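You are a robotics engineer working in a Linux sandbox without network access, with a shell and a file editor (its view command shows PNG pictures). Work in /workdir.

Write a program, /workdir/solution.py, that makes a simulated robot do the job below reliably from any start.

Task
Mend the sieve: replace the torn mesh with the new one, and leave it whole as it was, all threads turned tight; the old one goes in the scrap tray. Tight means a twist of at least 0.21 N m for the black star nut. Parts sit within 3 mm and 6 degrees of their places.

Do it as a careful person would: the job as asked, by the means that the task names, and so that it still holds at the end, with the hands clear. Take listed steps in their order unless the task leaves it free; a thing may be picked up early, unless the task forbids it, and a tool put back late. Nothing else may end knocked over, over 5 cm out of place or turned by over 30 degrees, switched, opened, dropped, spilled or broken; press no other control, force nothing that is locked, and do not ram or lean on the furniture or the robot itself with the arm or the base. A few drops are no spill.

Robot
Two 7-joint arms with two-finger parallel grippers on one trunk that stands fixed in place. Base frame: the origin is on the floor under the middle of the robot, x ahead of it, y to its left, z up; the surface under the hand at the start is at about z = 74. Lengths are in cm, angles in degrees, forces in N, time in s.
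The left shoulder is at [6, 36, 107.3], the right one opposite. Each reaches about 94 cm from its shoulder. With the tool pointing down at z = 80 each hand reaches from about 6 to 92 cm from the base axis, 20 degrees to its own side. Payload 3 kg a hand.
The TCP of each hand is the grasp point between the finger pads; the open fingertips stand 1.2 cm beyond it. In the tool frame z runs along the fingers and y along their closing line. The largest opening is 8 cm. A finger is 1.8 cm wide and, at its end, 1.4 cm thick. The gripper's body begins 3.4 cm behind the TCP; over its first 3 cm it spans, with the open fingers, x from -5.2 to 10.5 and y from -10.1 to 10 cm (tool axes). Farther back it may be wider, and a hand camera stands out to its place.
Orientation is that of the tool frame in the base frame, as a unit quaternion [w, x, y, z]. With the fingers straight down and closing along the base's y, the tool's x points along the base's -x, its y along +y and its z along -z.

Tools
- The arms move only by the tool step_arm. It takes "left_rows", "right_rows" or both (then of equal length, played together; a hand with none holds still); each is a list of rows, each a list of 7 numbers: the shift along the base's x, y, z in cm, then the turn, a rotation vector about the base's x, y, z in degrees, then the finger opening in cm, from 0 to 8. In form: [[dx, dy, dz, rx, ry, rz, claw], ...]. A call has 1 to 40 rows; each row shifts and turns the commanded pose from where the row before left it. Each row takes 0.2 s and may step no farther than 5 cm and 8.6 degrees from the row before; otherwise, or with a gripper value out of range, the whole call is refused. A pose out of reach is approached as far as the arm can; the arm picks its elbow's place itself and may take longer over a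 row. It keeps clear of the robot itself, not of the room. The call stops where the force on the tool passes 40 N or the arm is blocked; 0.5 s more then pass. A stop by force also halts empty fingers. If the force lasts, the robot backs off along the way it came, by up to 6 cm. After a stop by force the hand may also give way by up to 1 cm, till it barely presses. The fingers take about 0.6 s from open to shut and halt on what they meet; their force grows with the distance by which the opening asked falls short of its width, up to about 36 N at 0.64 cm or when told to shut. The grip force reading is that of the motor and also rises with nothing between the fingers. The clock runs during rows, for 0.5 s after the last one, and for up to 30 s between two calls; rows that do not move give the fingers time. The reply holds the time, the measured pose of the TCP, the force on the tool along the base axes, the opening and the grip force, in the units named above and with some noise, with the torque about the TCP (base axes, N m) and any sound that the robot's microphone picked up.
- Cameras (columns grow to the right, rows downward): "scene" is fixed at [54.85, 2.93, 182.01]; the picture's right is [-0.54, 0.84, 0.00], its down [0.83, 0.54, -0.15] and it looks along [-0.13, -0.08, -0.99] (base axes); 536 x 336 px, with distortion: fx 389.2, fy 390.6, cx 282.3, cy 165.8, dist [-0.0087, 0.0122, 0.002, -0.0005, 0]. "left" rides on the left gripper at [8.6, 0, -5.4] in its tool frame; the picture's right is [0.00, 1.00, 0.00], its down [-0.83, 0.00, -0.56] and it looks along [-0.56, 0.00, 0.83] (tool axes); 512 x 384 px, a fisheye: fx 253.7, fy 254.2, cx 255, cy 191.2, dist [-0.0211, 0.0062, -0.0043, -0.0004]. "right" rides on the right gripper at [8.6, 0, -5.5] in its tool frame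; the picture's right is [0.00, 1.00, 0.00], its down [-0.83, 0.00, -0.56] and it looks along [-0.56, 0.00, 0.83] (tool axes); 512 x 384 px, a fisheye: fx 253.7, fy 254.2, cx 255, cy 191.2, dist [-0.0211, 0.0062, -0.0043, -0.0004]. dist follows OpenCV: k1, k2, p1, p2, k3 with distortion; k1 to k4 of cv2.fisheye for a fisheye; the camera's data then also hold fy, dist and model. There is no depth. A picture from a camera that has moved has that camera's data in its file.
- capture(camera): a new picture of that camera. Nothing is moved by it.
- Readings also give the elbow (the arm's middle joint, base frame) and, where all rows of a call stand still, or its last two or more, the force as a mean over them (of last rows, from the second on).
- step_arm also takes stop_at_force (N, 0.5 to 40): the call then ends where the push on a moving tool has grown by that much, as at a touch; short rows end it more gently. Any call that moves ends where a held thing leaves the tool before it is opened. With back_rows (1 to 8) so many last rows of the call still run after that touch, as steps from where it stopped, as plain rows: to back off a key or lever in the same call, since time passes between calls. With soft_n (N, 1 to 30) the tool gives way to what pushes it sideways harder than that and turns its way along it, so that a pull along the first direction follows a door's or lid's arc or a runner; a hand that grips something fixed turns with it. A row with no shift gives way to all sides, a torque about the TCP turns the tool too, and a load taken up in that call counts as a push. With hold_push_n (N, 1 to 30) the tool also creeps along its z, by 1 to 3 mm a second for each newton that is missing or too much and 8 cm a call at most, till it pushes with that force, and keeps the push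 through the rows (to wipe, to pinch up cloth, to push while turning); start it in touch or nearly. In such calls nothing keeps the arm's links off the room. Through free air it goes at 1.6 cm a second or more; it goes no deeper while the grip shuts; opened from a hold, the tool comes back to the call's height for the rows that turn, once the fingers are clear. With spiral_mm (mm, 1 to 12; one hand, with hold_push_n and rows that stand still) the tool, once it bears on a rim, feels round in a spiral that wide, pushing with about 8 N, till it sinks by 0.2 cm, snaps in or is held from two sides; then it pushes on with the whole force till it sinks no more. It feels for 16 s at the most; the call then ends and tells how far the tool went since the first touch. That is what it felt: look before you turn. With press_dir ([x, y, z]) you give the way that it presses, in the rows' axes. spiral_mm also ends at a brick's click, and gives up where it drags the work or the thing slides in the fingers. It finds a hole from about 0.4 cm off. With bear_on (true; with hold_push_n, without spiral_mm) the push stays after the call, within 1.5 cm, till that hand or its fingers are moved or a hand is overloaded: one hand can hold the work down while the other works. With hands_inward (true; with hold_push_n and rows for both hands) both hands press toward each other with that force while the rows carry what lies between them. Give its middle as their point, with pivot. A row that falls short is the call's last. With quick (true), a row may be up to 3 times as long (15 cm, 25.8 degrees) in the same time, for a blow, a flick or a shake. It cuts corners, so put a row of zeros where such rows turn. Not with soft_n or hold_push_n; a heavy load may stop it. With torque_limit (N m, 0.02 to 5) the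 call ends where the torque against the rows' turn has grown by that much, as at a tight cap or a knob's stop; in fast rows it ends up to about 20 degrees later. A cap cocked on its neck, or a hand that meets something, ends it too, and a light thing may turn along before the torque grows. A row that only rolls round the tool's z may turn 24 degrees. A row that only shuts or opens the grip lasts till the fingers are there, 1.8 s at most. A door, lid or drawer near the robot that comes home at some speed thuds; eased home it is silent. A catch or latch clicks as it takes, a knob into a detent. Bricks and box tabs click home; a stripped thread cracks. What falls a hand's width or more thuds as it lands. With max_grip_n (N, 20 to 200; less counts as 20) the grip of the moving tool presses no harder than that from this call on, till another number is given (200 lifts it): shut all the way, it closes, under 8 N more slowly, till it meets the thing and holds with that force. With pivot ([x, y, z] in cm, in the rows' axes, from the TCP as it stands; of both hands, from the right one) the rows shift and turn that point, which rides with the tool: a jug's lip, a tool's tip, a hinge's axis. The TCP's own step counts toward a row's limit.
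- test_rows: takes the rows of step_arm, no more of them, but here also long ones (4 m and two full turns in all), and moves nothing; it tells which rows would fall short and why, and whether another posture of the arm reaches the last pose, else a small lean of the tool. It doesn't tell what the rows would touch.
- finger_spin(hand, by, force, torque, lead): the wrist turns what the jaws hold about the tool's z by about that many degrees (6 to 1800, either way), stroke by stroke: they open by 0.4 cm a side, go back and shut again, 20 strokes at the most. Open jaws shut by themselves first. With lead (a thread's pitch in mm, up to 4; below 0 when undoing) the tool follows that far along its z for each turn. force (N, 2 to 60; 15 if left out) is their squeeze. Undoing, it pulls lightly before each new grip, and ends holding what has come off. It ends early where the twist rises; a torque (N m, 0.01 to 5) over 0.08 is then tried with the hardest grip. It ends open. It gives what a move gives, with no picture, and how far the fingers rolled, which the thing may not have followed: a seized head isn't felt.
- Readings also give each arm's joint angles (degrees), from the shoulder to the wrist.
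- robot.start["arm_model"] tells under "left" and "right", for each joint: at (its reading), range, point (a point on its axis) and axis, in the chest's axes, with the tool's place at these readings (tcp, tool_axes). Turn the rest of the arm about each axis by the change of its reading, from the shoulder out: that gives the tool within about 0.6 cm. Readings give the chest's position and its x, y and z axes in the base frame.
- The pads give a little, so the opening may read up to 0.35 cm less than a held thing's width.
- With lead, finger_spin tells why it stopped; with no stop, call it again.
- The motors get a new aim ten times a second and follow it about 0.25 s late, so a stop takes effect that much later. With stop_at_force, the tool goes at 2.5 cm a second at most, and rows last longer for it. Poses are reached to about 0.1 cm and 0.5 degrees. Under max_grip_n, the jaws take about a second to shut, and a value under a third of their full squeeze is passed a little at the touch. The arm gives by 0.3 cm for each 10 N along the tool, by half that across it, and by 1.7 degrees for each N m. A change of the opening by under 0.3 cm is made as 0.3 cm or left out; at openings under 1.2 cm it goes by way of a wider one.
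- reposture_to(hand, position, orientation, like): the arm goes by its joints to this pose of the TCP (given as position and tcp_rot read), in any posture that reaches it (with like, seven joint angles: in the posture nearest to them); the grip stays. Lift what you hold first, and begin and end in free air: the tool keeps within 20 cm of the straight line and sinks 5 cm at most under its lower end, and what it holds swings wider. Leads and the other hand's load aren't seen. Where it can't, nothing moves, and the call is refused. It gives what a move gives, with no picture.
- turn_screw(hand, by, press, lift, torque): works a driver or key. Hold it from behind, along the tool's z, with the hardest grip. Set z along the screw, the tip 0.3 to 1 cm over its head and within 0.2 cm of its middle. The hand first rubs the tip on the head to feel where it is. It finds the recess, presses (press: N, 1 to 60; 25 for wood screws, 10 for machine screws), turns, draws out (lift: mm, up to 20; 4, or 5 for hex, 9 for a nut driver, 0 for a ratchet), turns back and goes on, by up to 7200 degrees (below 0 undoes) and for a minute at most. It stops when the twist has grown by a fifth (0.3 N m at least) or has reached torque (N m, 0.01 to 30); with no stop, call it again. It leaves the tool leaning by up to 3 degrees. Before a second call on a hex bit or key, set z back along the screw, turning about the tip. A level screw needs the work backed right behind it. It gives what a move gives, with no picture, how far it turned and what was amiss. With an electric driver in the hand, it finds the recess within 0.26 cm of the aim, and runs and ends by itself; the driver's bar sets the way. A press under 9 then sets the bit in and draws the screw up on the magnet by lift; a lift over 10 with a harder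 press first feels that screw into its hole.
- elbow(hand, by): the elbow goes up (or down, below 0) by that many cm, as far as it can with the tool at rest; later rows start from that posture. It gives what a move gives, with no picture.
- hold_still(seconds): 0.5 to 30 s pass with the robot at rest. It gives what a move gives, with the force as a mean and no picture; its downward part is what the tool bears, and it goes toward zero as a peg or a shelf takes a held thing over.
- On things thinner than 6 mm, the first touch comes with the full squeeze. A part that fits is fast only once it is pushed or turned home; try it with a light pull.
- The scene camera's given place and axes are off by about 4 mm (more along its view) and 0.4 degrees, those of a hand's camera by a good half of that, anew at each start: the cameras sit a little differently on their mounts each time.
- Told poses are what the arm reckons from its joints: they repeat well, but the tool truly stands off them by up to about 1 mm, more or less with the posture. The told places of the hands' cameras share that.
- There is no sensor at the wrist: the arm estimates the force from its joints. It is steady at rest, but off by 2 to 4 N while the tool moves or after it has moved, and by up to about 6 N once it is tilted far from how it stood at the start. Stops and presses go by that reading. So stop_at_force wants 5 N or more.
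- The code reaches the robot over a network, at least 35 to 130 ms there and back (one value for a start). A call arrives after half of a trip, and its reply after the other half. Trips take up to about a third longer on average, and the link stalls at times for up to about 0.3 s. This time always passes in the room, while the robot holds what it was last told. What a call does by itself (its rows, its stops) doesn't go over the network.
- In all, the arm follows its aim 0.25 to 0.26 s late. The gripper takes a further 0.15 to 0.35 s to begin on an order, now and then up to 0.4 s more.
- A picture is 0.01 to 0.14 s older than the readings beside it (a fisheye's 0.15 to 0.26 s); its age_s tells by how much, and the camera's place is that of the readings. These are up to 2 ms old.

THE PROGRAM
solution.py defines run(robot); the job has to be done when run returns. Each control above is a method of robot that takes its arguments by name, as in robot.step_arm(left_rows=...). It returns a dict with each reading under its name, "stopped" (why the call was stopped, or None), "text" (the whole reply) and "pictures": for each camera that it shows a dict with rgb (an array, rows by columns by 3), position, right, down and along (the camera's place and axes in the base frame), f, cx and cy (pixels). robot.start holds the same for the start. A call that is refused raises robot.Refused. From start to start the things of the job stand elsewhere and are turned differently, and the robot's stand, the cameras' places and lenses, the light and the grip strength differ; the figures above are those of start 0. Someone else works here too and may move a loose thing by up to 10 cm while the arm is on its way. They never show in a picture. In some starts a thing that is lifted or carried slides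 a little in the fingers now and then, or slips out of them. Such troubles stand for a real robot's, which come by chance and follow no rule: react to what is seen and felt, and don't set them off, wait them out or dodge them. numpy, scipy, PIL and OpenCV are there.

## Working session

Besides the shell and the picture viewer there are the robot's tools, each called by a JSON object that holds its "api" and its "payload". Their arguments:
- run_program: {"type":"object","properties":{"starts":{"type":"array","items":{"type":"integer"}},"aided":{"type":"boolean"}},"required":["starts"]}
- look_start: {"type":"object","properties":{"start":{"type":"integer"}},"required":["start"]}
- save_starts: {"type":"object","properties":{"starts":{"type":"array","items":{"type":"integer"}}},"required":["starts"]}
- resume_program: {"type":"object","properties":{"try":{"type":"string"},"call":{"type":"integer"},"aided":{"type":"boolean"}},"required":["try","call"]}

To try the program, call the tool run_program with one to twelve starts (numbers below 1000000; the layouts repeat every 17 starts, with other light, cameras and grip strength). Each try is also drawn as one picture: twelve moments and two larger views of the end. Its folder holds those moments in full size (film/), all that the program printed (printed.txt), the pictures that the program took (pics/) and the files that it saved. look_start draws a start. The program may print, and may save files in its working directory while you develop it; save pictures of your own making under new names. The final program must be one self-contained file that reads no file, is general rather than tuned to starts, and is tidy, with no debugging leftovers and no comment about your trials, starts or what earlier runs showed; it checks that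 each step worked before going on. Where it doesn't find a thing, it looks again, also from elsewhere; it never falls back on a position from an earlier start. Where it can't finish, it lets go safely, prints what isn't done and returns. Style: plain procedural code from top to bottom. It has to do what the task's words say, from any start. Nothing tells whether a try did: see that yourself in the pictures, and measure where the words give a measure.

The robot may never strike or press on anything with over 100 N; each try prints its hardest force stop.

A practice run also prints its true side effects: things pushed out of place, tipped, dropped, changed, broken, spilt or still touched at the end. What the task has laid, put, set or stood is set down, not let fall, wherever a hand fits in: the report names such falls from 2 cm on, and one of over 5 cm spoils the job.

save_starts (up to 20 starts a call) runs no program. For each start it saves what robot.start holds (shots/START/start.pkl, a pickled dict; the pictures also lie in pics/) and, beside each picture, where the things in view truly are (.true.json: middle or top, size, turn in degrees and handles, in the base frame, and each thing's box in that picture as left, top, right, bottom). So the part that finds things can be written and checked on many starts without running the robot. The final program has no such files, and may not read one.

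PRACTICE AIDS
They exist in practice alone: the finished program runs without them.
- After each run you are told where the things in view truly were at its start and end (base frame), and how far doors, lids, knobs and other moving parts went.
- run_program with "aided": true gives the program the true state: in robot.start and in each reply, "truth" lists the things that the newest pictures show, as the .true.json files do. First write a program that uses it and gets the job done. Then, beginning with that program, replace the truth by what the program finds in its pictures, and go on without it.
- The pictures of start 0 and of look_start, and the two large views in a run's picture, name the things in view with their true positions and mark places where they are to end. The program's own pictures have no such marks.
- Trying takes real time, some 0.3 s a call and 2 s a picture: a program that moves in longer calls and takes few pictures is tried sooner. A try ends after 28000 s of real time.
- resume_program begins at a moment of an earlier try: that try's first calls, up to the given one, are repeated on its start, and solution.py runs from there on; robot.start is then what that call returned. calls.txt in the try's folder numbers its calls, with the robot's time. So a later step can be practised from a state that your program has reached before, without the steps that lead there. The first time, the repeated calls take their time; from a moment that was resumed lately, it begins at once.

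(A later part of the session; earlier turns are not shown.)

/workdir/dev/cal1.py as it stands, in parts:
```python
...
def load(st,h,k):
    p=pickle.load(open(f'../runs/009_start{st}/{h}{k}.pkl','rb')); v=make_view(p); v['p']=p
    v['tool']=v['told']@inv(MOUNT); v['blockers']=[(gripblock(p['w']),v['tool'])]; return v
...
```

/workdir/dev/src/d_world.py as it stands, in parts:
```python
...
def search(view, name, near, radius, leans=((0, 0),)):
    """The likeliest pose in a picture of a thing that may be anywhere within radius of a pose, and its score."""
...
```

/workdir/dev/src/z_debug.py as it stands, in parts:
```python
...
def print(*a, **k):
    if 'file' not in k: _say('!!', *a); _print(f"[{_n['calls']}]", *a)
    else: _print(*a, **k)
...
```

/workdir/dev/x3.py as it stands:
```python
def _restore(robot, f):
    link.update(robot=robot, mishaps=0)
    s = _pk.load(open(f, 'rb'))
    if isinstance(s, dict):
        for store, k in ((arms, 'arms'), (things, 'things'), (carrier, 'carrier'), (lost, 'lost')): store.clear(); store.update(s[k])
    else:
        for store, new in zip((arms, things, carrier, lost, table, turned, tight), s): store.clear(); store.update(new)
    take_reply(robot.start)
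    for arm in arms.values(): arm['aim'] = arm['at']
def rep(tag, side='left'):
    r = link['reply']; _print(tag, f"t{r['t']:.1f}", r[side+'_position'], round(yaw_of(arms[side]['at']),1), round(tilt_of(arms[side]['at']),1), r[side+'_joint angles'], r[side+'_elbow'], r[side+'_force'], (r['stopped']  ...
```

```bash
cd /workdir; cat dev/tg.py; python dev/tg.py 039 | head -150; cat dev/res.sh; cat mk.sh
```

```text
import re,sys,glob
for d in sorted(sum((glob.glob(f'/workdir/runs/{a}*') for a in sys.argv[1:]),[])):
    L=open(d+'/log.txt').read().split('\n'); on=False; rows=[]; name=''
    def flush():
        if rows:
            out=[]; 
            for r in rows: out.append(r)
            print(d[14:],name,' '.join(out[-11:]),f'({len(out)})')
    for l in L:
        if 'STEP' in l:
            if on: flush()
            on='tighten' in l; rows=[]; name=l.split()[-2]; last=None; st=None; y0=None
        if not on: continue
        m=re.search(r'step (\w) n(\d+) \[.*?\] aim \(.*? y(\S+) .*F\[(.*?)\] w(\S+)',l)
        if m: st=(int(m[2]),float(m[3]),float(m[4].split(',')[2]),float(m[5]))
        m=re.search(r'see base frame .*? y(\S+) ',l)
        if m and st:
            y=float(m[1])
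            if st[0]==1 and st[3]<3.1 and last is not None: rows.append(f'{last-y:.1f}/{st[2]:.0f}/{st[3]:.2f}'[:-4]+f'{st[3]:.2f}'[2:])
            elif rows and rows[-1]!='|': rows.append('|')
            last=y
039_start1012 first 0.1/8/71 -0.1/8/71 -0.1/12/71 0.0/10/71 0.1/12/71 0.2/10/71 0.0/8/71 0.3/11/71 0.3/10/71 2.2/6/71 4.4/10/71 (33)
039_start1012 second 0.1/10/71 0.0/10/71 0.1/10/71 0.0/13/71 0.1/10/71 | 0.1/8/77 0.0/5/74 0.0/6/74 0.6/7/74 3.0/11/77 (36)
039_start1013 first 1.4/9/83 0.0/9/88 0.0/10/93 0.1/8/93 0.0/11/93 0.5/2/93 0.1/5/93 | -0.2/10/79 0.0/7/72 3.7/14/72 (47)
039_start1013 second 0.0/10/74 | 0.1/8/72 0.0/9/72 0.0/9/72 -0.1/10/72 0.1/9/72 1.1/8/72 0.3/12/72 1.6/12/72 3.8/9/73 (37)
039_start1014 first 0.0/9/74 -0.1/14/74 0.0/9/74 0.1/8/74 0.0/13/74 0.0/7/74 0.0/8/74 0.0/13/74 0.2/15/74 1.1/12/74 3.4/8/77 (34)
039_start1014 second 0.2/6/77 0.0/7/77 0.0/9/77 0.0/8/85 0.0/9/89 0.0/7/93 -0.1/9/93 0.0/9/89 0.0/15/81 0.1/9/74 5.0/8/74 (42)
039_start1015 first 0.0/12/72 -0.1/12/72 0.0/13/72 0.1/12/72 0.0/14/72 0.1/13/72 0.0/12/72 0.0/10/72 0.0/13/72 0.1/14/72 4.8/10/72 (32)
039_start1015 second 0.0/11/72 0.0/13/72 0.0/10/72 0.1/12/72 | 0.1/8/72 0.0/10/72 0.0/9/72 0.1/12/72 0.0/13/72 4.0/14/76 (36)
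039_start1016 first 0.0/11/75 0.7/11/72 1.8/10/72 2.0/1/72 4.9/12/72 | -0.1/7/79 0.2/7/72 2.7/6/72 4.5/9/72 5.5/8/72 (52)
039_start1016 second 0.1/10/72 -0.1/10/72 0.0/8/72 0.1/10/72 0.0/9/72 0.4/10/72 0.1/7/72 0.3/1/72 3.4/11/72 2.2/9/72 3.3/9/75 (37)
039_start1017 first 0.0/14/70 0.0/12/70 0.0/11/70 0.0/13/70 0.1/13/70 0.0/11/70 -0.1/12/70 0.1/7/72 0.9/13/72 1.7/15/72 4.9/9/72 (32)
039_start1017 second 0.1/10/72 -0.1/13/72 0.0/11/72 -0.1/10/72 0.1/11/72 -0.1/13/72 0.1/13/72 0.0/12/72 1.1/9/72 0.3/11/72 4.2/8/74 (36)
039_start1018 first 0.1/11/69 0.1/8/69 0.0/11/69 | 0.2/8/76 0.1/14/76 0.0/9/76 0.3/5/76 0.0/11/76 1.7/11/76 3.9/8/76 (38)
039_start1018 second 0.0/11/73 0.0/12/73 0.1/12/73 0.0/10/73 | -0.2/6/73 0.1/7/69 0.1/7/69 0.1/8/69 2.2/10/69 4.1/8/69 (36)
039_start1019 first 1.6/11/74 0.3/12/74 0.7/8/74 -0.1/9/82 0.0/9/89 0.0/9/92 0.0/9/92 0.1/7/87 0.2/12/82 -0.1/12/74 2.8/6/74 (42)
039_start1019 second 0.2/12/74 0.0/11/74 0.0/11/75 0.1/9/82 0.0/11/89 0.0/11/92 0.1/11/92 1.8/9/91 0.0/10/82 0.3/13/75 2.7/12/74 (41)
039_start1020 first -0.1/10/90 0.1/9/94 -0.1/9/94 0.0/8/90 0.0/6/83 0.3/9/76 0.1/5/73 0.9/11/73 0.2/10/73 1.3/16/73 5.4/10/73 (45)
039_start1020 second 0.0/11/73 0.1/11/73 | 0.4/6/73 -0.1/10/73 0.1/9/73 -0.1/7/73 0.3/8/73 0.6/7/73 0.7/7/73 3.9/11/73 (36)
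039_start1021 first 1.4/8/72 0.7/10/80 1.6/7/84 0.1/8/90 -0.1/8/92 0.0/5/90 0.0/5/84 -0.1/7/76 0.0/8/72 1.2/7/72 2.6/11/72 (45)
039_start1021 second -0.1/9/72 -0.1/9/72 -0.1/11/72 0.0/8/72 0.1/9/72 -0.1/11/72 0.0/15/72 0.0/11/72 0.1/8/72 1.0/9/72 4.5/7/76 (34)
039_start1022 first 0.0/8/71 0.0/11/71 0.0/10/71 0.2/11/71 0.1/8/71 0.1/9/71 0.2/7/71 0.1/8/71 0.2/16/71 0.4/11/72 3.4/12/72 (35)
039_start1022 second 0.1/16/71 0.0/15/71 0.0/15/71 -0.1/6/71 0.0/16/71 0.0/11/71 0.0/18/71 0.9/14/71 0.5/14/71 1.1/13/72 4.1/12/72 (39)
039_start1023 first 0.1/8/78 0.0/12/78 0.0/12/80 0.2/10/86 -0.1/8/90 0.1/12/93 0.0/11/92 0.1/10/86 0.0/10/78 0.6/9/74 3.0/12/74 (43)
039_start1023 second 0.1/6/78 0.1/7/78 0.3/12/78 1.1/10/81 -0.1/10/87 0.0/9/92 -0.1/8/92 0.0/9/88 0.0/11/81 -0.3/10/71 2.7/12/71 (42)
#!/bin/sh
# res.sh RUN_start statefile 'first step' 'last step' 'python lines run after the restore'
cd /workdir; cp dev/x3.py dev/xr.py; cat >> dev/xr.py <<F
_att = attempt; _on = []
class _Done(BaseException): pass
def attempt(step, *a):
    tag = ' '.join((step.__name__, *a))
    if tag == '$3': _on.append(1)
    if _on:
        r = _att(step, *a)
        if tag == '$4': raise _Done
        return r
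def begin(robot):
    _restore(robot, '/workdir/runs/$1/$2')
    $5
_run2 = run
def run(robot):
    try: _run2(robot)
    except _Done: _print('done up to $4')
F
./mk.sh dev/xr.py
#!/bin/sh
cd /workdir
if [ "$1" = final ]; then cat dev/src/[a-y]_*.py > solution.py; else cat dev/src/[a-z]_*.py $1 > solution.py; fi
python -m py_compile solution.py && wc -l solution.py
```

```bash
cd /workdir; ls runs/039_start1016 | head -40; cat dev/sum.py; python dev/sum.py 039 | head -80
```

```text
calls.txt
film
film.png
log.txt
pics
printed.txt
s0005.pkl
s0008.pkl
s0011.pkl
s0014.pkl
s0016.pkl
s0021.pkl
s0026.pkl
s0031.pkl
s0036.pkl
s0041.pkl
s0046.pkl
s0051.pkl
s0056.pkl
s0061.pkl
s0066.pkl
s0070.pkl
s0074.pkl
s0079.pkl
s0083.pkl
s0085.pkl
s0090.pkl
s0095.pkl
s0100.pkl
s0105.pkl
s0110.pkl
s0115.pkl
s0120.pkl
s0125.pkl
s0130.pkl
s0135.pkl
s0140.pkl
s0144.pkl
s0148.pkl
s0153.pkl
import re,sys,glob,collections,numpy as np
for d in sorted(glob.glob(f'/workdir/runs/{sys.argv[1]}*')):
    sc=collections.defaultdict(list); step=''; out=[]
    for l in open(d+'/log.txt'):
        l=l.replace('np.float64','').rstrip()
        if 'STEP' in l: step=l.split('STEP ')[1]
        m=re.match(r'\[(\d+)\|\d+s\]\s+(see|load) (.*?) \[(.*?)\] \(.*?\)(?: err \[(.*?)\] y(\S+))?',l)
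        if m:
            s=max(float(x.strip('() ')) for x in m[4].split(',')); e=np.array(m[5].split(),float) if m[5] else np.zeros(3)
            sc[(m[2]+' '+m[3].replace('first ','').replace('second ',''))].append((s,np.hypot(*e[:2]) if 'look_round' not in step else 0,int(m[1])))
        if '!!' in l or 'END' in l or 'Error' in l or ('stopped' in l and 'as was asked' not in l) or 'sound' in l or 'heard' in l: out.append('   '+step[:22]+' '+re.sub(r'aim \(.*?\) ','',l)[:170])
    print(d.split('/')[-1],'; '.join(f"{k} {min(v)[0]:.2f}@{min(v)[2]}"+(f" e{max(x[1] for x in v):.2f}@{max(v,key=lambda x:x[1])[2]}" if max(x[1] for x in v)>0.2 else '') for k,v in sc.items()))
    if len(sys.argv)<3: print('\n'.join(out[:14]))
039_start1012 see base frame 0.60@576; see nut 0.45@41; load nut 0.60@340; see handle 0.81@623; load handle 0.81@313; see clamp frame 0.80@626; load clamp frame 0.91@272; see torn mesh 0.77@218; see scrap tray 0.94@226; load torn mesh 0.79@228; see new mesh 0.78@239; load new mesh 0.74@250
   put_on second nut [481|711s]   step l n3 [63.05, 1.34, 83.63] F[-0.2, -2.1, 2.9] w2.77 j3 0.6 {'hold_push_n': 8, 'spiral_mm': 4} stopped in row 3 (left hand): it sank and bears again, or i
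   inspect [626|895s] !! The sieve is mended.
   inspect [629|900s] END {'first nut': 2199, 'second nut': 2205, 'new mesh': 0, 'clamp frame': 0, 'first handle': 0, 'second handle': 0} [-0.06 -0.02 -0.18 -0.13  0.08  0.07]
039_start1013 see base frame 0.59@470; see nut 0.42@48; load nut 0.58@571; see handle 0.76@733; load handle 0.80@205; see clamp frame 0.79@736; load clamp frame 0.87@290; see torn mesh 0.70@231; see scrap tray 0.94@239; load torn mesh 0.82@241; see new mesh 0.73@252; load new mesh 0.72@263
   put_on first handle [304|455s]   step l n14 [72.93, 44.91, 86.39] F[0.9, 1.8, -0.9] w0.0 j3 -4.1  stopped in row 3 (left hand): the held thing left the tool; the commanded pose is now the me
   put_on first handle [304|455s] !! Trying again: the first handle slipped out of the fingers
   tighten first nut [533|765s]   step l n1 [46.22, 24.33, 82.49] F[0.5, 1.4, 1.1] w2.93 j3 59.6  stopped in row 1 (left hand): the force on the tool passed its limit at 40 N (the readings ar
   tighten first nut [533|765s] !! Trying again: stopped in row 1 (left hand): the force on the tool passed its limit at 40 N (the readings are from after the stop); the commanded pose is now
   tighten first nut [534|766s]   step l n1 [46.29, 24.26, 82.52] F[0.2, 5.2, 6.1] w3.23 j3 59.7  stopped in row 1 (left hand): the force on the tool passed its limit at 40 N (the readings ar
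   tighten first nut [534|766s] !! While getting clear: stopped in row 1 (left hand): the force on the tool passed its limit at 40 N (the readings are from after the stop); the commanded pose
   inspect [736|1018s] !! The sieve is mended.
   inspect [739|1024s] END {'first nut': 2273, 'second nut': 2209, 'new mesh': 0, 'clamp frame': 0, 'first handle': 0, 'second handle': 0} [-0.04  0.14  0.05  0.03  0.08  0.07]
039_start1014 see base frame 0.59@433; see nut 0.52@36; load nut 0.71@494; see handle 0.75@661; load handle 0.77@323; see clamp frame 0.81@658; load clamp frame 0.91@277; see torn mesh 0.76@226; see scrap tray 0.77@234; load torn mesh 0.82@236; see new mesh 0.69@247; load new mesh 0.72@253
   inspect [661|946s] !! The sieve is mended.
   inspect [664|952s] END {'first nut': 2204, 'second nut': 2241, 'new mesh': 0, 'clamp frame': 0, 'first handle': 0, 'second handle': 0} [ 0.17 -0.02 -0.2  -0.14  0.   -0.03]
039_start1015 see base frame 0.58@379; see nut 0.49@36; load nut 0.58@527; see handle 0.84@688; load handle 0.84@353; see clamp frame 0.80@233; load clamp frame 0.90@305; see torn mesh 0.70@254; see scrap tray 0.98@262; load torn mesh 0.79@264; see new mesh 0.71@275; load new mesh 0.66@281
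   take_off clamp frame [225|384s]   step l n5 [48.43, 11.58, 86.42] F[0.9, 1.4, -0.1] w0.0 j3 -0.1  stopped in row 5 (left hand): the held thing left the tool; the commanded pose is now the mea
   take_off clamp frame [225|384s] !! Trying again: the clamp frame slipped out of the fingers
   put_on first nut [383|582s]   step l n3 [52.87, 23.21, 83.65] F[-1.3, -0.4, 2.5] w2.76 j3 -7.2 {'hold_push_n': 8, 'spiral_mm': 4} stopped in row 3 (left hand): it sank and bears again, or
   inspect [688|972s] !! The sieve is mended.
   inspect [691|978s] END {'first nut': 2193, 'second nut': 2206, 'new mesh': 0, 'clamp frame': 0, 'first handle': 0, 'second handle': 0} [ 0.04  0.07 -0.3   0.03 -0.03 -0.03]
039_start1016 see base frame 0.63@557; see nut 0.57@31; load nut 0.65@351; see handle 0.76@699; load handle 0.88@311; see clamp frame 0.82@699; load clamp frame 0.89@279; see torn mesh 0.80@225; see scrap tray 0.94@233; load torn mesh 0.83@235; see new mesh 0.74@246; load new mesh 0.67@260
   put_on second nut [545|788s] !! Trying again: the second nut needed another grip
   inspect [699|983s] !! The sieve is mended.
   inspect [702|989s] END {'first nut': 2297, 'second nut': 2222, 'new mesh': 0, 'clamp frame': 0, 'first handle': 0, 'second handle': 0} [-0.16 -0.31  0.04 -0.05 -0.1  -0.03]
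039_start1017 see base frame 0.59@437; see nut 0.55@105; load nut 0.65@345; see handle 0.79@629; load handle 0.81@325; see clamp frame 0.86@195; load clamp frame 0.90@276; see torn mesh 0.77@224; see scrap tray 0.95@230; load torn mesh 0.82@232; see new mesh 0.73@246; load new mesh 0.75@255
   inspect [632|899s] !! The sieve is mended.
   inspect [635|905s] END {'first nut': 2194, 'second nut': 2218, 'new mesh': 0, 'clamp frame': 0, 'first handle': 0, 'second handle': 0} [-0.15  0.09 -0.41  0.05 -0.11 -0.05]
039_start1018 see base frame 0.60@625; see nut 0.48@465; load nut 0.80@343; see handle 0.80@663; load handle 0.76@320; see clamp frame 0.78@660; load clamp frame 0.88@282; see torn mesh 0.74@223; see scrap tray 0.98@231; load torn mesh 0.80@233; see new mesh 0.71@244; load new mesh 0.73@250
   inspect [663|956s] !! The sieve is mended.
   inspect [666|962s] END {'first nut': 2218, 'second nut': 2206, 'new mesh': 0, 'clamp frame': 0, 'first handle': 0, 'second handle': 0} [-0.1  -0.03 -0.35 -0.11 -0.01  0.01]
039_start1019 see base frame 0.64@670; see nut 0.47@36; load nut 0.49@527; see handle 0.75@682; load handle 0.78@206; see clamp frame 0.71@682; load clamp frame 0.88@286; see torn mesh 0.70@232; see scrap tray 0.99@240; load torn mesh 0.82@242; see new mesh 0.73@253; load new mesh 0.62@262
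   inspect [682|932s] !! The sieve is mended.
   inspect [685|937s] END {'first nut': 2249, 'second nut': 2243, 'new mesh': 0, 'clamp frame': 0, 'first handle': 0, 'second handle': 0} [-0.01  0.2   0.13 -0.05 -0.12 -0.08]
039_start1020 see base frame 0.55@660; see nut 0.42@36; load nut 0.73@522; see handle 0.66@667; load handle 0.75@204; see clamp frame 0.70@670; load clamp frame 0.80@289; see torn mesh 0.57@230; see scrap tray 0.90@238; load torn mesh 0.83@240; see new mesh 0.64@254; load new mesh 0.68@263
   put_on first handle [314|493s]   step l n3 [64.64, 17.19, 81.84] F[-0.8, 0.2, -0.3] w4.97 j3 16.1 {'hold_push_n': 8, 'spiral_mm': 4} stopped in row 3 (left hand): it sank and bears again, or
   inspect [670|935s] !! The sieve is mended.
   inspect [673|941s] END {'first nut': 2272, 'second nut': 2208, 'new mesh': 0, 'clamp frame': 0, 'first handle': 0, 'second handle': 0} [ 0.13 -0.08  0.28  0.1   0.11  0.04]
039_start1021 see base frame 0.61@607; see nut 0.59@36; load nut 0.75@350; see handle 0.80@654; load handle 0.83@197; see clamp frame 0.78@654; load clamp frame 0.91@214; see torn mesh 0.80@225; see scrap tray 0.98@231; load torn mesh 0.86@233; see new mesh 0.18@244; load new mesh 0.74@267
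   put_on new mesh [244|410s] !! Trying again: the new mesh is not where it was
   inspect [654|926s] !! The sieve is mended.
   inspect [657|932s] END {'first nut': 2268, 'second nut': 2205, 'new mesh': 0, 'clamp frame': 0, 'first handle': 0, 'second handle': 0} [ 0.11  0.05 -0.2  -0.04 -0.05 -0.07]
039_start1022 see base frame 0.62@363; see nut 0.48@36; load nut 0.76@368; see handle 0.12@302; load handle 0.84@207; see clamp frame 0.78@676; load clamp frame 0.90@284; see torn mesh 0.74@235; see scrap tray 0.97@241; load torn mesh 0.84@243; see new mesh 0.75@252; load new mesh 0.69@265
   put_on first handle [302|473s] !! Trying again: the first handle is not where it was
   inspect [676|981s] !! The sieve is mended.
   inspect [679|987s] END {'first nut': 2211, 'second nut': 2233, 'new mesh': 0, 'clamp frame': 0, 'first handle': 0, 'second handle': 0} [ 0.02  0.05  0.08 -0.08  0.    0.  ]
039_start1023 see base frame 0.57@459; see nut 0.57@36; load nut 0.70@365; see handle 0.75@703; load handle 0.77@336; see clamp frame 0.80@703; load clamp frame 0.88@296; see torn mesh 0.80@237; see scrap tray 0.99@245; load torn mesh 0.78@247; see new mesh 0.72@258; load new mesh 0.73@269
   inspect [706|1010s] !! The sieve is mended.
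   inspect [709|1016s] END {'first nut': 2247, 'second nut': 2239, 'new mesh': 0, 'clamp frame': 0, 'first handle': 0, 'second handle': 0} [ 0.   -0.15 -0.42 -0.07  0.11  0.08]
```

```bash
cd /workdir; cat dev/src/c_arms.py; cat dev/src/z_debug.py
```

```text
# ---------------------------------------------------------------- the arms

link = {}       # the robot and its last reply
arms = {}       # for each hand: the pose it is at, the pose and opening it was told, and its camera's mount
things = {}     # name -> pose, in the axes of what carries the thing
carrier = {}    # name -> the base frame, a hand, or None for the room
lost = set()    # things that have to be searched for
tight = set()   # nuts that are tight
turned = {}     # nut -> degrees that it has been turned since it was tight or was put on


def take_reply(reply):
    link['reply'] = reply
    for side, arm in arms.items():
        w, x, y, z = reply[side + '_tcp_rot']
        arm['at'] = np.eye(4)
        arm['at'][:3, :3] = Rotation.from_quat([x, y, z, w]).as_matrix() @ np.diag([-1, 1, -1])
        arm['at'][:3, 3] = reply[side + '_position']


def reading(side, name):
    return link['reply'][f'{side}_{name}']


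def shoulder(side):
    return pose(6, 36 * SIDE[side])


def bearing(side, T):
    x, y = T[:2, 3] - shoulder(side)[:2, 3]
    return math.degrees(math.atan2(y, x))


def wrist(side, T):
    """The wrist's angle from the middle of its range; it can go 150 degrees either way."""
    return wrap(yaw_of(T) - bearing(side, T) + 45 * SIDE[side])


def with_wrist(side, T, angle):
    """The upright hand pose at the place of T with this wrist angle."""
    return pose(*T[:3, 3], bearing(side, T) - 45 * SIDE[side] + angle)


def spin_between(side, A, B):
    return bearing(side, B) + wrist(side, B) - bearing(side, A) - wrist(side, A)


def rows_to(side, T, step=4.5):
    """Rows along the straight line to T, which turn the way round that the wrist allows."""
    arm = arms[side]
    shift, spin = T[:3, 3] - arm['aim'][:3, 3], spin_between(side, arm['aim'], T)
    lean = Rotation.from_matrix((pose(yaw=-spin) @ T)[:3, :3] @ arm['aim'][:3, :3].T).as_rotvec(degrees=True)
    count = math.ceil(max(1, np.linalg.norm(shift) / step, (abs(spin) + np.linalg.norm(lean)) / 8.3))
    turns = [Rotation.from_rotvec(spin * share * Z, degrees=True) * Rotation.from_rotvec(lean * share, degrees=True)
             for share in np.linspace(0, 1, count + 1)]
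    arm['aim'] = T
    return [[*shift / count, *(b * a.inv()).as_rotvec(degrees=True), arm['opening']] for a, b in zip(turns, turns[1:])]


def roll_rows(side, angle, shift=(0, 0, 0)):
    """Rows that roll the upright hand round its own axis. Rows that hardly shift may roll three times as far."""
    arm, count = arms[side], math.ceil(max(1, abs(angle) / 23.5, min(10, abs(angle) / 8.3) * np.any(shift)))
    arm['aim'] = pose(*shift) @ arm['aim'] @ pose(yaw=angle)
    return [[*np.divide(shift, count), 0, 0, angle / count, arm['opening']]] * count


def finger_rows(side, opening):
    arms[side]['opening'] = opening
    return [[0, 0, 0, 0, 0, 0, opening]]


def load_of(side):
    return next((name for name in things if carrier[name] == side), None)


def play(side, rows, **options):
    """Runs rows. Returns whether they were stopped, which is a mishap unless the options ask for a stop."""
    stopped = None
    while rows and not stopped:
        take_reply(link['robot'].step_arm(**{side + '_rows': np.array(rows[:40], float).tolist()}, **options))
        rows, stopped = rows[40:], link['reply']['stopped']
    arm, name = arms[side], load_of(side)
    short = np.linalg.norm(arm['at'][:3, 3] - arm['aim'][:3, 3]) > 0.8
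    if short and not stopped and not options:
        arm.update(stuck=True, missed=[*arm['missed'], arm['aim']])
    arm['aim'] = (arm['at'] if stopped or short else arm['aim']).copy()
    arm['aim'][:3, 3] = np.clip(arm['aim'][:3, 3], arm['at'][:3, 3] - 0.1, arm['at'][:3, 3] + 0.1)
    if name and reading(side, 'gripper_width') < GRIPS[KIND[name]][2][0]:
        T = where(name)
        things[name], carrier[name] = pose(*T[:2, 3], TABLE, yaw_of(T)), None
        lost.add(name)
        raise Mishap(f'the {name} slipped out of the fingers')
    if (stopped or short) and not options:
        raise Mishap(stopped or f'the {side} hand fell short')
    return bool(stopped)


def move(side, T, step=4.5, **options):
    return play(side, rows_to(side, T, step), **options)


def trimmed(side, T):
    """T, with an allowance for how far the arm stands off what it was told."""
    return T @ inv(arms[side]['at']) @ arms[side]['aim']


def lower(side, T):
    """Goes down to T till something is felt. Returns the height that is left."""
    left = math.inf
    for _ in range(4):
        touched = move(side, T, 0.5, stop_at_force=7)
        before, left = left, arms[side]['at'][2, 3] - T[2, 3]
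        if not touched or left < 0.3 or before - left < 0.2:
            break
    return left


def wiggle(side, depth, radius):
    """Goes down by depth in a narrow helix, twisting a little, so that a part finds its way in."""
    top, rows = arms[side]['aim'], []
    for share in np.linspace(0, 1, 33)[1:]:
        angle, r = 8 * math.pi * share, radius * min(1, 6 * share, 6 * (1 - share))
        shift = pose(r * math.cos(angle), r * math.sin(angle), -depth * share)
        rows += rows_to(side, shift @ top @ pose(yaw=4 * r * math.sin(0.75 * angle)))
    play(side, rows, stop_at_force=14)


def clear_height(side):
    """The height of the TCP at which the hand, with what it holds, clears the sieve."""
    name = load_of(side)
    if not name:
        return SAFE
    return TABLE + STUD_TOP + 1.3 + arms[side]['at'][2, 3] - lowest(KIND[name], where(name))


def rise(side, more=0.0):
    """Goes straight up till the hand, with what it holds, clears the sieve."""
    height = clear_height(side) + more - arms[side]['aim'][2, 3]
    if height > 0.1:
        move(side, raised(arms[side]['aim'], height), 1.5 if load_of(side) else 3)


def posture(side, T):
    """The joint angles that bring the upright hand to T with the elbow on top."""
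    T = T @ pose(z=HAND)
    out, up = apart(shoulder(side), T) - 8.8, T[2, 3] - 107.3
    a, b, c = UPPER_ARM, FOREARM, math.hypot(out, up)
    cosines = np.array([(a * a + c * c - b * b) / (2 * a * c), (a * a + b * b - c * c) / (2 * a * b)])
    at_shoulder, at_elbow = np.degrees(np.arccos(np.clip(cosines, -1, 1)))
    lift, bend = 75.4 - math.degrees(math.atan2(up, out)) - at_shoulder, 206.7 - at_elbow
    return [-SIDE[side] * bearing(side, T), lift, 0, bend, 0, 180 - lift - bend, SIDE[side] * wrist(side, T) - 45]


def swing(side, T):
    """Goes to T, or over it, by the joints. This brings the elbow back on top, but the hand may sink by 5 cm."""
    rise(side, 5)
    T = raised(T, max(0.0, clear_height(side) + 5 - T[2, 3]))
    x, y, z, w = Rotation.from_matrix(T[:3, :3] @ np.diag([-1, 1, -1])).as_quat()
    try:
        take_reply(link['robot'].reposture_to(hand=side, position=T[:3, 3].tolist(), orientation=[w, x, y, z],
                                              like=posture(side, T)))
        arms[side].update(aim=arms[side]['at'], stuck=False)
    except link['robot'].Refused:
        pass
    move(side, T)


def crooked(side):
    """Whether the arm has fallen short, or long rolls have dragged its elbow aside. With a load, more is borne."""
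    return arms[side]['stuck'] or abs(reading(side, 'joint angles')[2]) > (60 if load_of(side) else 42)


def resting(side):
    return pose(31, 32 * SIDE[side], 120)


def at_rest(side):
    return np.linalg.norm(arms[side]['aim'][:3, 3] - resting(side)[:3, 3]) < 1


def rest(side):
    if not at_rest(side):
        swing(side, resting(side))


def travel(side, T, opening=None):
    """Up, across and down to T, with the other arm out of the way."""
    rest(OTHER[side])
    rise(side)
    if opening is not None:
        arms[side]['opening'] = opening
    step = 3 if load_of(side) else 4.5
    if not (at_rest(side) or crooked(side)):
        move(side, raised(T, max(0.0, clear_height(side) - T[2, 3])), step)
    if at_rest(side) or crooked(side):
        swing(side, T)
    move(side, T, step)




# ================================================================ development aids
import pickle as _pk, os as _os, traceback as _tb
_log = open('log.txt', 'w'); _n = dict(calls=0, pics=0); _truth = {}
np.set_printoptions(precision=2, suppress=True, linewidth=200)
def _say(*a): print(f"[{_n['calls']}|{link['reply']['t']:.0f}s]", *a, file=_log, flush=True)
def _p(T): return f"({T[0,3]:.2f} {T[1,3]:.2f} {T[2,3]:.2f} y{yaw_of(T):.1f} t{tilt_of(T):.1f})"
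_TN = {'base frame': 'sieve base frame', 'clamp frame': 'sieve clamp frame', 'first nut': 'black star nut', 'second nut': 'black star nut', 'first handle': 'green sieve handle', 'second handle': 'green sieve handle'}
def _true(name, T):
    c = T @ pose(1.6) if KIND[name] == 'handle' else T
    xs = [x for x in _truth.get('now', []) if x['name'] == _TN.get(name, name) and 'centre' in x]
    if not xs: return ''
    x = min(xs, key=lambda x: np.hypot(x['centre'][0] - c[0, 3], x['centre'][1] - c[1, 3]))
    m = carry(c, [0, 0, x['size'][2] / 2]); per = SHAPES[KIND[name]]['period']
    return f"err {m - x['centre']} y{wrap((yaw_of(T) - x['yaw']) * 360 / per) * per / 360:.1f} truetilt {x['tilt']}"
class _Robot:
    def __init__(s, r): s._r = r; s.start = r.start; s.Refused = r.Refused
    def __getattr__(s, k):
        def call(**kw):
            r = getattr(s._r, k)(**kw); _n['calls'] += 1
            if k == 'capture':
                t = r.get('truth'); _truth['now'] = (t['things'] if isinstance(t, dict) else t) or []
            else:
                h = kw.get('hand') or ('left' if 'left_rows' in kw else 'right'); o = {a: b for a, b in kw.items() if 'rows' not in a and k == 'step_arm'}
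                print(f"[{_n['calls']}|{r['t']:.0f}s]   {k[:4]} {h[0]} n{len(kw.get(h + '_rows', []))} {r[h + '_position']} aim {_p(arms[h]['aim'])} F{r[h + '_force']} w{r[h + '_gripper_width']} j3 {r[h + '_joint angles'][2]}", o or '', (r['stopped'] or '')[:110], *[l for l in r['text'].split('\n') if 'sound' in l or 'heard' in l or 'went since' in l], file=_log, flush=True)
            return r
        return call
_look = look
def look(camera):
    v = _look(camera)
    _pk.dump(dict(camera=camera, T=v['T'], arms=arms, things=things, carrier=carrier, lost=lost, width=reading(camera, 'gripper_width') if camera in SIDE else 0, truth=_truth.get('now')), open(f"s{_n['calls']:04d}.pkl", 'wb'))
    return v
_locate = locate; _scores = []
def locate(*a, **k):
    r = _locate(*a, **k); _scores.append(round(float(r[1]), 2)); return r
_see = see
def see(view, name, *sp):
    _scores.clear(); ok = _see(view, name, *sp); _say('  see', name, _scores, _p(where(name)), _true(name, where(name)), '' if ok else 'FAILED'); return ok
_see_load = see_load
def see_load(view, name):
    _scores.clear()
    try: return _see_load(view, name)
    finally: _say('  load', name, _scores, _p(things[name]), _true(name, where(name)))
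_search = search
def search(view, name, *a):
    keep = _scores[:]; _scores.clear(); T, s = _search(view, name, *a); _say('  search', view['side'], name, _scores, round(s, 2), T is not None and _p(T)); _scores[:] = keep; return T, s
_toppled = search_toppled
def search_toppled(view, name, *a):
    keep = _scores[:]; _scores.clear(); T, s = _toppled(view, name, *a); _say('  toppled', view['side'], name, sorted(_scores)[::-1][:6], round(s, 2), T is not None and _p(T)); _scores[:] = keep; return T, s
_both = see_both_ways
def see_both_ways(views, name, eye):
    _scores.clear(); ok = _both(views, name, eye); _say('  both', name, sorted(zip(_scores[-102:][4::6], _scores[-102:][5::6]), key=min)[::-1][:4], _p(where(name)), _true(name, where(name)), '' if ok else 'FAILED'); return ok
_attempt = attempt
def attempt(step, *a):
    if True:
        _say('STEP', step.__name__, *a)
        _pk.dump((arms, things, carrier, lost, table, turned, tight, _n), open(f"state{_n['calls']:04d}.pkl", 'wb'))
    return _attempt(step, *a)
_print = print
def print(*a, **k):
    if 'file' not in k: _say('!!', *a); _print(f"[{_n['calls']}]", *a)
    else: _print(*a, **k)
_run = run
def run(robot):
    try: _run(_Robot(robot))
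    except Exception: _print(_tb.format_exc(), file=_log, flush=True); raise
    _say('END', {k: round(v) for k, v in turned.items()}, gap(arms['left']['told mount'], arms['left']['mount']))
```

```bash
cd /workdir; grep -n "PITCH\|THREAD\|RIDE" dev/src/a_model.py; cat > dev/tg2.py <<'E'
import re,sys,glob,numpy as np
for d in sorted(sum((glob.glob(f'/workdir/runs/{a}*') for a in sys.argv[1:]),[])):
    L=open(d+'/log.txt').read().split('\n'); on=False; segs=[]; cur=None; prev=None
    for l in L:
        if 'STEP' in l: on='tighten' in l
        if not on: continue
        m=re.search(r'\[(\d+)\|.*step (\w) n(\d+) \[(.*?)\] aim \((\S+) (\S+) (\S+) y(\S+) .*F\[(.*?)\] w(\S+)',l)
        if not m: continue
        n=int(m[3]); at=float(m[4].split(',')[2]); z=float(m[7]); F=float(m[9].split(',')[2]); w=float(m[10])
        r=(int(m[1]),n,at,z,F,w)
        if n==1 and w<3.0 and prev and prev[1]==1 and prev[5]<3.0:
            if cur is None: cur=[prev]; segs.append(cur)
            cur.append(r)
        else: cur=None
        prev=r
    for s in segs:
        a=np.array(s); print(d[14:],s[0][0],len(s),'unl %.1f'%a[0,4],'aim drop max %.2f'%(a[0,3]-a[:,3].min()),'at drop %.2f'%(a[0,2]-a[:,2].min()),'w %.2f %.2f'%(a[:,5].min(),a[:,5].max()))
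E
python dev/tg2.py 039; sh dev/lg.sh 039_start1013 500 540 200
```

```text
19:PITCH = 0.125           # of the studs' thread
20:THREAD = 2160           # degrees from the thread's beginning to a seated nut
21:RIDE = 0.7              # a free nut rests this much over its seat
268:ENTRY = dict(nut=STUD_TOP - 7.3 - RIDE, handle=STUD_TOP - 5.9, clamp=STUD_TOP - 3.5, mesh=1.5)
039_start1012 392 35 unl -0.3 aim drop max 0.30 at drop 0.17 w 2.71 2.74
039_start1012 538 31 unl 0.8 aim drop max 0.30 at drop 0.07 w 2.71 2.77
039_start1012 606 7 unl 0.7 aim drop max 0.30 at drop 0.07 w 2.74 2.77
039_start1013 446 45 unl 1.1 aim drop max 0.64 at drop 0.41 w 2.73 2.93
039_start1013 546 5 unl 0.9 aim drop max 0.30 at drop 0.06 w 2.72 2.79
039_start1013 638 28 unl 0.7 aim drop max 0.30 at drop 0.05 w 2.74 2.79
039_start1013 708 11 unl 0.5 aim drop max 0.30 at drop 0.05 w 2.72 2.73
039_start1014 405 36 unl 0.5 aim drop max 0.30 at drop 0.13 w 2.74 2.77
039_start1014 550 31 unl 1.4 aim drop max 0.30 at drop 0.12 w 2.74 2.74
039_start1014 630 13 unl 0.7 aim drop max 0.42 at drop 0.25 w 2.74 2.93
039_start1015 440 34 unl 2.3 aim drop max 0.30 at drop 0.10 w 2.72 2.72
039_start1015 590 30 unl 1.3 aim drop max 0.30 at drop 0.07 w 2.72 2.72
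039_start1015 664 8 unl 3.3 aim drop max 0.30 at drop 0.04 w 2.72 2.76
039_start1016 407 47 unl 1.9 aim drop max 0.60 at drop 0.43 w 2.72 2.92
039_start1016 515 7 unl 1.0 aim drop max 0.30 at drop 0.01 w 2.72 2.79
039_start1016 614 39 unl -0.4 aim drop max 0.35 at drop 0.22 w 2.72 2.79
039_start1017 405 34 unl 1.3 aim drop max 0.30 at drop 0.07 w 2.70 2.72
039_start1017 549 38 unl 1.1 aim drop max 0.30 at drop 0.15 w 2.72 2.79
039_start1018 399 31 unl -0.5 aim drop max 0.30 at drop 0.06 w 2.69 2.76
039_start1018 467 9 unl 1.0 aim drop max 0.30 at drop 0.07 w 2.76 2.76
039_start1018 579 30 unl 1.3 aim drop max 0.30 at drop 0.06 w 2.73 2.73
039_start1018 641 8 unl 1.0 aim drop max 0.30 at drop 0.01 w 2.69 2.73
039_start1019 427 44 unl 0.0 aim drop max 0.37 at drop 0.33 w 2.72 2.92
039_start1019 588 43 unl 2.1 aim drop max 0.41 at drop 0.38 w 2.72 2.92
039_start1020 411 47 unl 0.0 aim drop max 0.49 at drop 0.41 w 2.73 2.94
039_start1020 582 28 unl 0.7 aim drop max 0.30 at drop 0.03 w 2.73 2.76
039_start1020 644 10 unl -0.3 aim drop max 0.30 at drop 0.00 w 2.73 2.73
039_start1021 407 47 unl -0.7 aim drop max 0.50 at drop 0.42 w 2.72 2.92
039_start1021 575 36 unl -0.1 aim drop max 0.30 at drop 0.16 w 2.72 2.76
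039_start1022 428 37 unl 0.1 aim drop max 0.30 at drop 0.09 w 2.71 2.77
039_start1022 588 41 unl 3.4 aim drop max 0.30 at drop 0.07 w 2.71 2.81
039_start1023 421 31 unl 1.2 aim drop max 0.30 at drop 0.14 w 2.74 2.77
039_start1023 489 14 unl 2.8 aim drop max 0.53 at drop 0.33 w 2.74 2.93
039_start1023 606 31 unl 1.9 aim drop max 0.30 at drop 0.05 w 2.72 2.72
039_start1023 674 13 unl 0.7 aim drop max 0.30 at drop 0.00 w 2.70 2.92
[500|741s] see base [0.7] (47.44 14.13 74.04 y96.0 t0.0) 
[501|742s] step l n1 [46.19 24.07 82.77] aim (46.23 24.17 82.72 y-98.2 t0.0) F[-3.7 -1.8 11.0] w2.73 j3 44.2 
[502|742s] see base [0.7] (47.41 14.13 74.04 y96.0 t0.0) 
[503|744s] step l n1 [46.18 24.08 82.77] aim (46.23 24.17 82.71 y-104.2 t0.0) F[-2.2 -3.1 9.0] w2.73 j3 45.2 
[504|744s] see base [0.72] (47.42 14.12 74.04 y95.9 t0.0) 
[505|745s] step l n1 [46.17 24.09 82.77] aim (46.23 24.17 82.68 y-110.2 t0.0) F[-6.9 -1.5 17.4] w2.73 j3 47.5 
[506|745s] see base [0.77] (47.44 14.12 74.04 y95.9 t0.0) 
[507|746s] step l n1 [46.16 24.1 82.76] aim (46.23 24.17 82.77 y-116.2 t0.0) F[-4.0 -3.3 11.1] w2.73 j3 48.4 
[508|746s] see base [0.77] (47.38 14.12 74.03 y95.8 t0.0) 
[509|748s] step l n1 [46.21 24.17 82.75] aim (46.23 24.17 82.77 y-122.2 t0.0) F[-3.1 -0.7 10.7] w2.73 j3 49.3 
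[510|748s] see base [0.79] (47.41 14.17 74.04 y95.6 t0.0) 
[511|749s] step l n1 [46.2 24.18 82.74] aim (46.23 24.17 82.76 y-128.2 t0.0) F[-2.3 0.3 10.4] w2.73 j3 50.2 
[512|749s] see base [0.78] (47.38 14.18 74.04 y95.6 t0.0) 
[513|750s] step l n1 [46.2 24.19 82.73] aim (46.23 24.17 82.75 y-134.2 t0.0) F[-0.7 -0.2 9.4] w2.73 j3 51.0 
[514|750s] see base [0.77] (47.37 14.18 74.04 y95.6 t0.0) 
[515|752s] step l n1 [46.27 24.25 82.73] aim (46.23 24.17 82.72 y-140.2 t0.0) F[0.6 2.5 9.1] w2.73 j3 51.7 
[516|752s] see base [0.76] (47.28 14.23 74.04 y94.5 t0.0) 
[517|753s] step l n1 [46.28 24.23 82.69] aim (46.23 24.17 82.69 y-146.2 t0.0) F[0.8 0.7 8.7] w2.77 j3 52.6 
[518|753s] see base [0.75] (46.97 14.18 74.05 y92.8 t0.0) 
[519|754s] step l n1 [46.29 24.26 82.66] aim (46.23 24.17 82.65 y-152.2 t0.0) F[-0.3 0.8 9.2] w2.83 j3 53.1 
[520|754s] see base [0.73] (46.75 14.22 74.07 y91.4 t0.0) 
[521|756s] step l n1 [46.27 24.27 82.61] aim (46.23 24.17 82.62 y-158.2 t0.0) F[-0.5 2.3 8.7] w2.88 j3 54.2 
[522|756s] see base [0.69] (46.75 14.20 74.08 y91.4 t0.0) 
[523|757s] step l n1 [46.27 24.31 82.56] aim (46.23 24.17 82.58 y-164.2 t0.0) F[-2.0 1.6 9.8] w2.93 j3 55.0 
[524|757s] see base [0.71] (46.75 14.28 74.06 y91.4 t0.0) 
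[525|759s] step l n1 [46.26 24.33 82.51] aim (46.23 24.21 82.56 y-170.2 t0.0) F[-0.9 1.4 8.4] w2.93 j3 55.9 
[526|759s] see base [0.74] (46.73 14.24 74.05 y91.3 t0.0) 
[527|760s] step l n1 [46.2 24.33 82.5] aim (46.23 24.23 82.52 y-176.2 t0.0) F[-2.3 3.2 10.9] w2.93 j3 56.8 
[528|760s] see base [0.73] (46.66 14.24 74.07 y91.3 t0.0) 
[529|762s] step l n1 [46.24 24.35 82.5] aim (46.23 24.23 82.51 y177.8 t0.0) F[-0.5 0.8 1.6] w2.93 j3 57.7 
[530|762s] see base [0.75] (46.61 14.28 74.07 y90.8 t0.0) 
[531|763s] step l n1 [46.25 24.37 82.5] aim (46.23 24.25 82.41 y171.8 t0.0) F[0.9 1.7 4.6] w2.93 j3 58.6 
[532|763s] see base [0.77] (46.62 14.24 74.09 y90.7 t0.0) 
[533|765s] step l n1 [46.22 24.33 82.49] aim (46.23 24.27 82.31 y165.8 t0.0) F[0.5 1.4 1.1] w2.93 j3 59.6 stopped in row 1 (left hand): the force on the tool passed its limit at 40 N (the readings are
[533|765s] !! Trying again: stopped in row 1 (left hand): the force on the tool passed its limit at 40 N (the readings are from after the stop); the commanded pose is now the measured one
[534|766s] step l n1 [46.29 24.26 82.52] aim (46.22 24.33 82.49 y166.4 t0.2) F[0.2 5.2 6.1] w3.23 j3 59.7 stopped in row 1 (left hand): the force on the tool passed its limit at 40 N (the readings are
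[534|766s] !! While getting clear: stopped in row 1 (left hand): the force on the tool passed its limit at 40 N (the readings are from after the stop); the commanded pose is now the measured one
[535|771s] step l n17 [46.27 24.36 84.74] aim (46.29 24.26 84.74 y78.8 t0.0) F[1.3 0.6 0.3] w3.98 j3 26.0 
[536|771s] see base [0.79] (46.46 14.26 74.04 y89.8 t0.0) 
[536|771s] see first nut [0.77] (46.40 24.37 81.33 y-113.4 t0.1) 
[537|773s] step l n4 [46.45 24.38 82.94] aim (46.45 24.33 82.94 y78.9 t0.0) F[0.3 1.7 1.9] w3.98 j3 27.3 saf7 
[538|774s] step l n1 [46.45 24.39 82.94] aim (46.45 24.33 82.94 y78.9 t0.0) F[0.5 2.2 3.0] w2.91 j3 27.3 
[539|776s] step l n6 [46.41 24.43 84.64] aim (46.45 24.33 84.68 y78.9 t0.0) F[-0.2 1.6 0.9] w4.0 j3 29.7 
[540|776s] see base [0.74] (46.44 14.29 74.04 y89.9 t0.0) 
[540|776s] see first nut [0.77] (46.37 24.39 81.34 y-114.5 t0.1) 
```

```bash
cd /workdir; ls; ls runs | awk -F_ '{print $1}' | uniq -c | tr '\n' ' '; ls dev; ls shots | head -3; python - <<'E'
import json,glob
f=glob.glob('/workdir/shots/0/pics/*scene*true.json')+glob.glob('/workdir/shots/0/*true.json')
print(f); print(json.dumps(json.load(open(f[0])))[:3000])
E
```

```text
__pycache__
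dev
mk.sh
mont.py
pics
runs
shots
solution.py
start0
view
      1 002       1 003       1 004       1 005       1 006       1 007       4 008       4 009       1 010       1 011       1 012       1 013       4 014       6 015       1 016       8 017       1 018       8 019       8 020       1 021       1 022       1 023       1 024       8 025       1 026       1 027       1 028       8 029       1 030       1 031       1 032       9 033       2 034       8 035       8 036       8 037       8 038      12 039 D.json
bad.pkl
base.py
cal1.py
cam.py
col1.py
dims.py
dims2.py
dims3.py
e1.py
e10.py
e11.py
e2.py
e3.py
e4.py
e5.py
e6.py
e7.py
e8.py
e9.py
ed.py
lg.sh
lib.py
res.sh
show.py
src
src_017
src_020pre
src_032
src_033
src_036
src_037
state13.pkl
sum.py
t1.py
t10.py
t11.py
t12.py
t13.py
t14.py
t15.py
t16.py
t17.py
t18.py
t19.py
t2.py
t20.py
t21.py
t22.py
t23.py
t24.py
t3.py
t4.py
t5.py
t6.py
t7.py
t8.py
t9.py
tg.py
tg2.py
v0.py
x1.py
x2.py
x3.py
x4.py
x5.py
x6.py
x7.py
xr.py
zoom.py
0
1
10
['/workdir/shots/0/pics/000_scene.true.json']
{"time_s": 0.0, "things": [{"name": "sieve base frame", "centre": [64.5, 6.7, 78.6], "size": [24.0, 16.0, 9.2], "yaw": -91.0, "tilt": 0, "foot_top_z": [74.0, 83.2], "box": [234, 215, 326, 300]}, {"name": "new mesh", "centre": [51.5, 35.4, 76.4], "size": [16.1, 11.9, 3.0], "yaw": -163.0, "tilt": 0, "foot_top_z": [74.9, 77.9], "box": [361, 246, 416, 310]}, {"name": "sieve clamp frame", "centre": [64.5, 6.7, 78.9], "size": [24.0, 16.0, 2.9], "yaw": -91.0, "tilt": 0, "foot_top_z": [77.5, 80.4], "box": [215, 214, 328, 321]}, {"name": "green sieve handle", "centre": [64.8, 18.4, 81.3], "size": [6.4, 5.0, 2.8], "yaw": 89.0, "tilt": 0, "foot_top_z": [79.9, 82.7], "box": [294, 277, 327, 310]}, {"name": "green sieve handle", "centre": [64.3, -5.0, 81.3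], "size": [6.4, 5.0, 2.8], "yaw": -91.0, "tilt": 0, "foot_top_z": [79.9, 82.7], "box": [217, 226, 250, 256]}, {"name": "black star nut", "centre": [64.8, 16.8, 82.1], "size": [3.0, 3.0, 1.6], "yaw": -91.0, "tilt": 0, "foot_top_z": [81.3, 82.9], "box": [299, 285, 312, 297]}, {"name": "black star nut", "centre": [64.3, -3.4, 82.1], "size": [3.0, 3.0, 1.6], "yaw": -91.0, "tilt": 0, "foot_top_z": [81.3, 82.9], "box": [232, 238, 244, 250]}, {"name": "torn mesh", "centre": [64.5, 6.7, 77.5], "size": [16.1, 11.9, 3.0], "yaw": -91.0, "tilt": 0, "foot_top_z": [76.0, 79.0], "box": [234, 231, 309, 303]}, {"name": "scrap tray", "top": [48.0, -24.1, 74.4], "size": [23.4, 18.4], "yaw": -89.0}, {"name": "scrap tray", "centre": [48.0, -24.1, 75.7], "size": [24.0, 19.0, 3.5], "yaw": -89.0, "tilt": 0, "foot_top_z": [74.0, 77.5], "box": [155, 102, 265, 202]}, {"name": "mesh board", "centre": [54.9, 46.5, 75.1], "size": [28.5, 34.0, 2.3], "yaw": -74.0, "tilt": 0, "foot_top_z": [74.0, 76.3], "box": [357, 254, 420, 341]}]}
```

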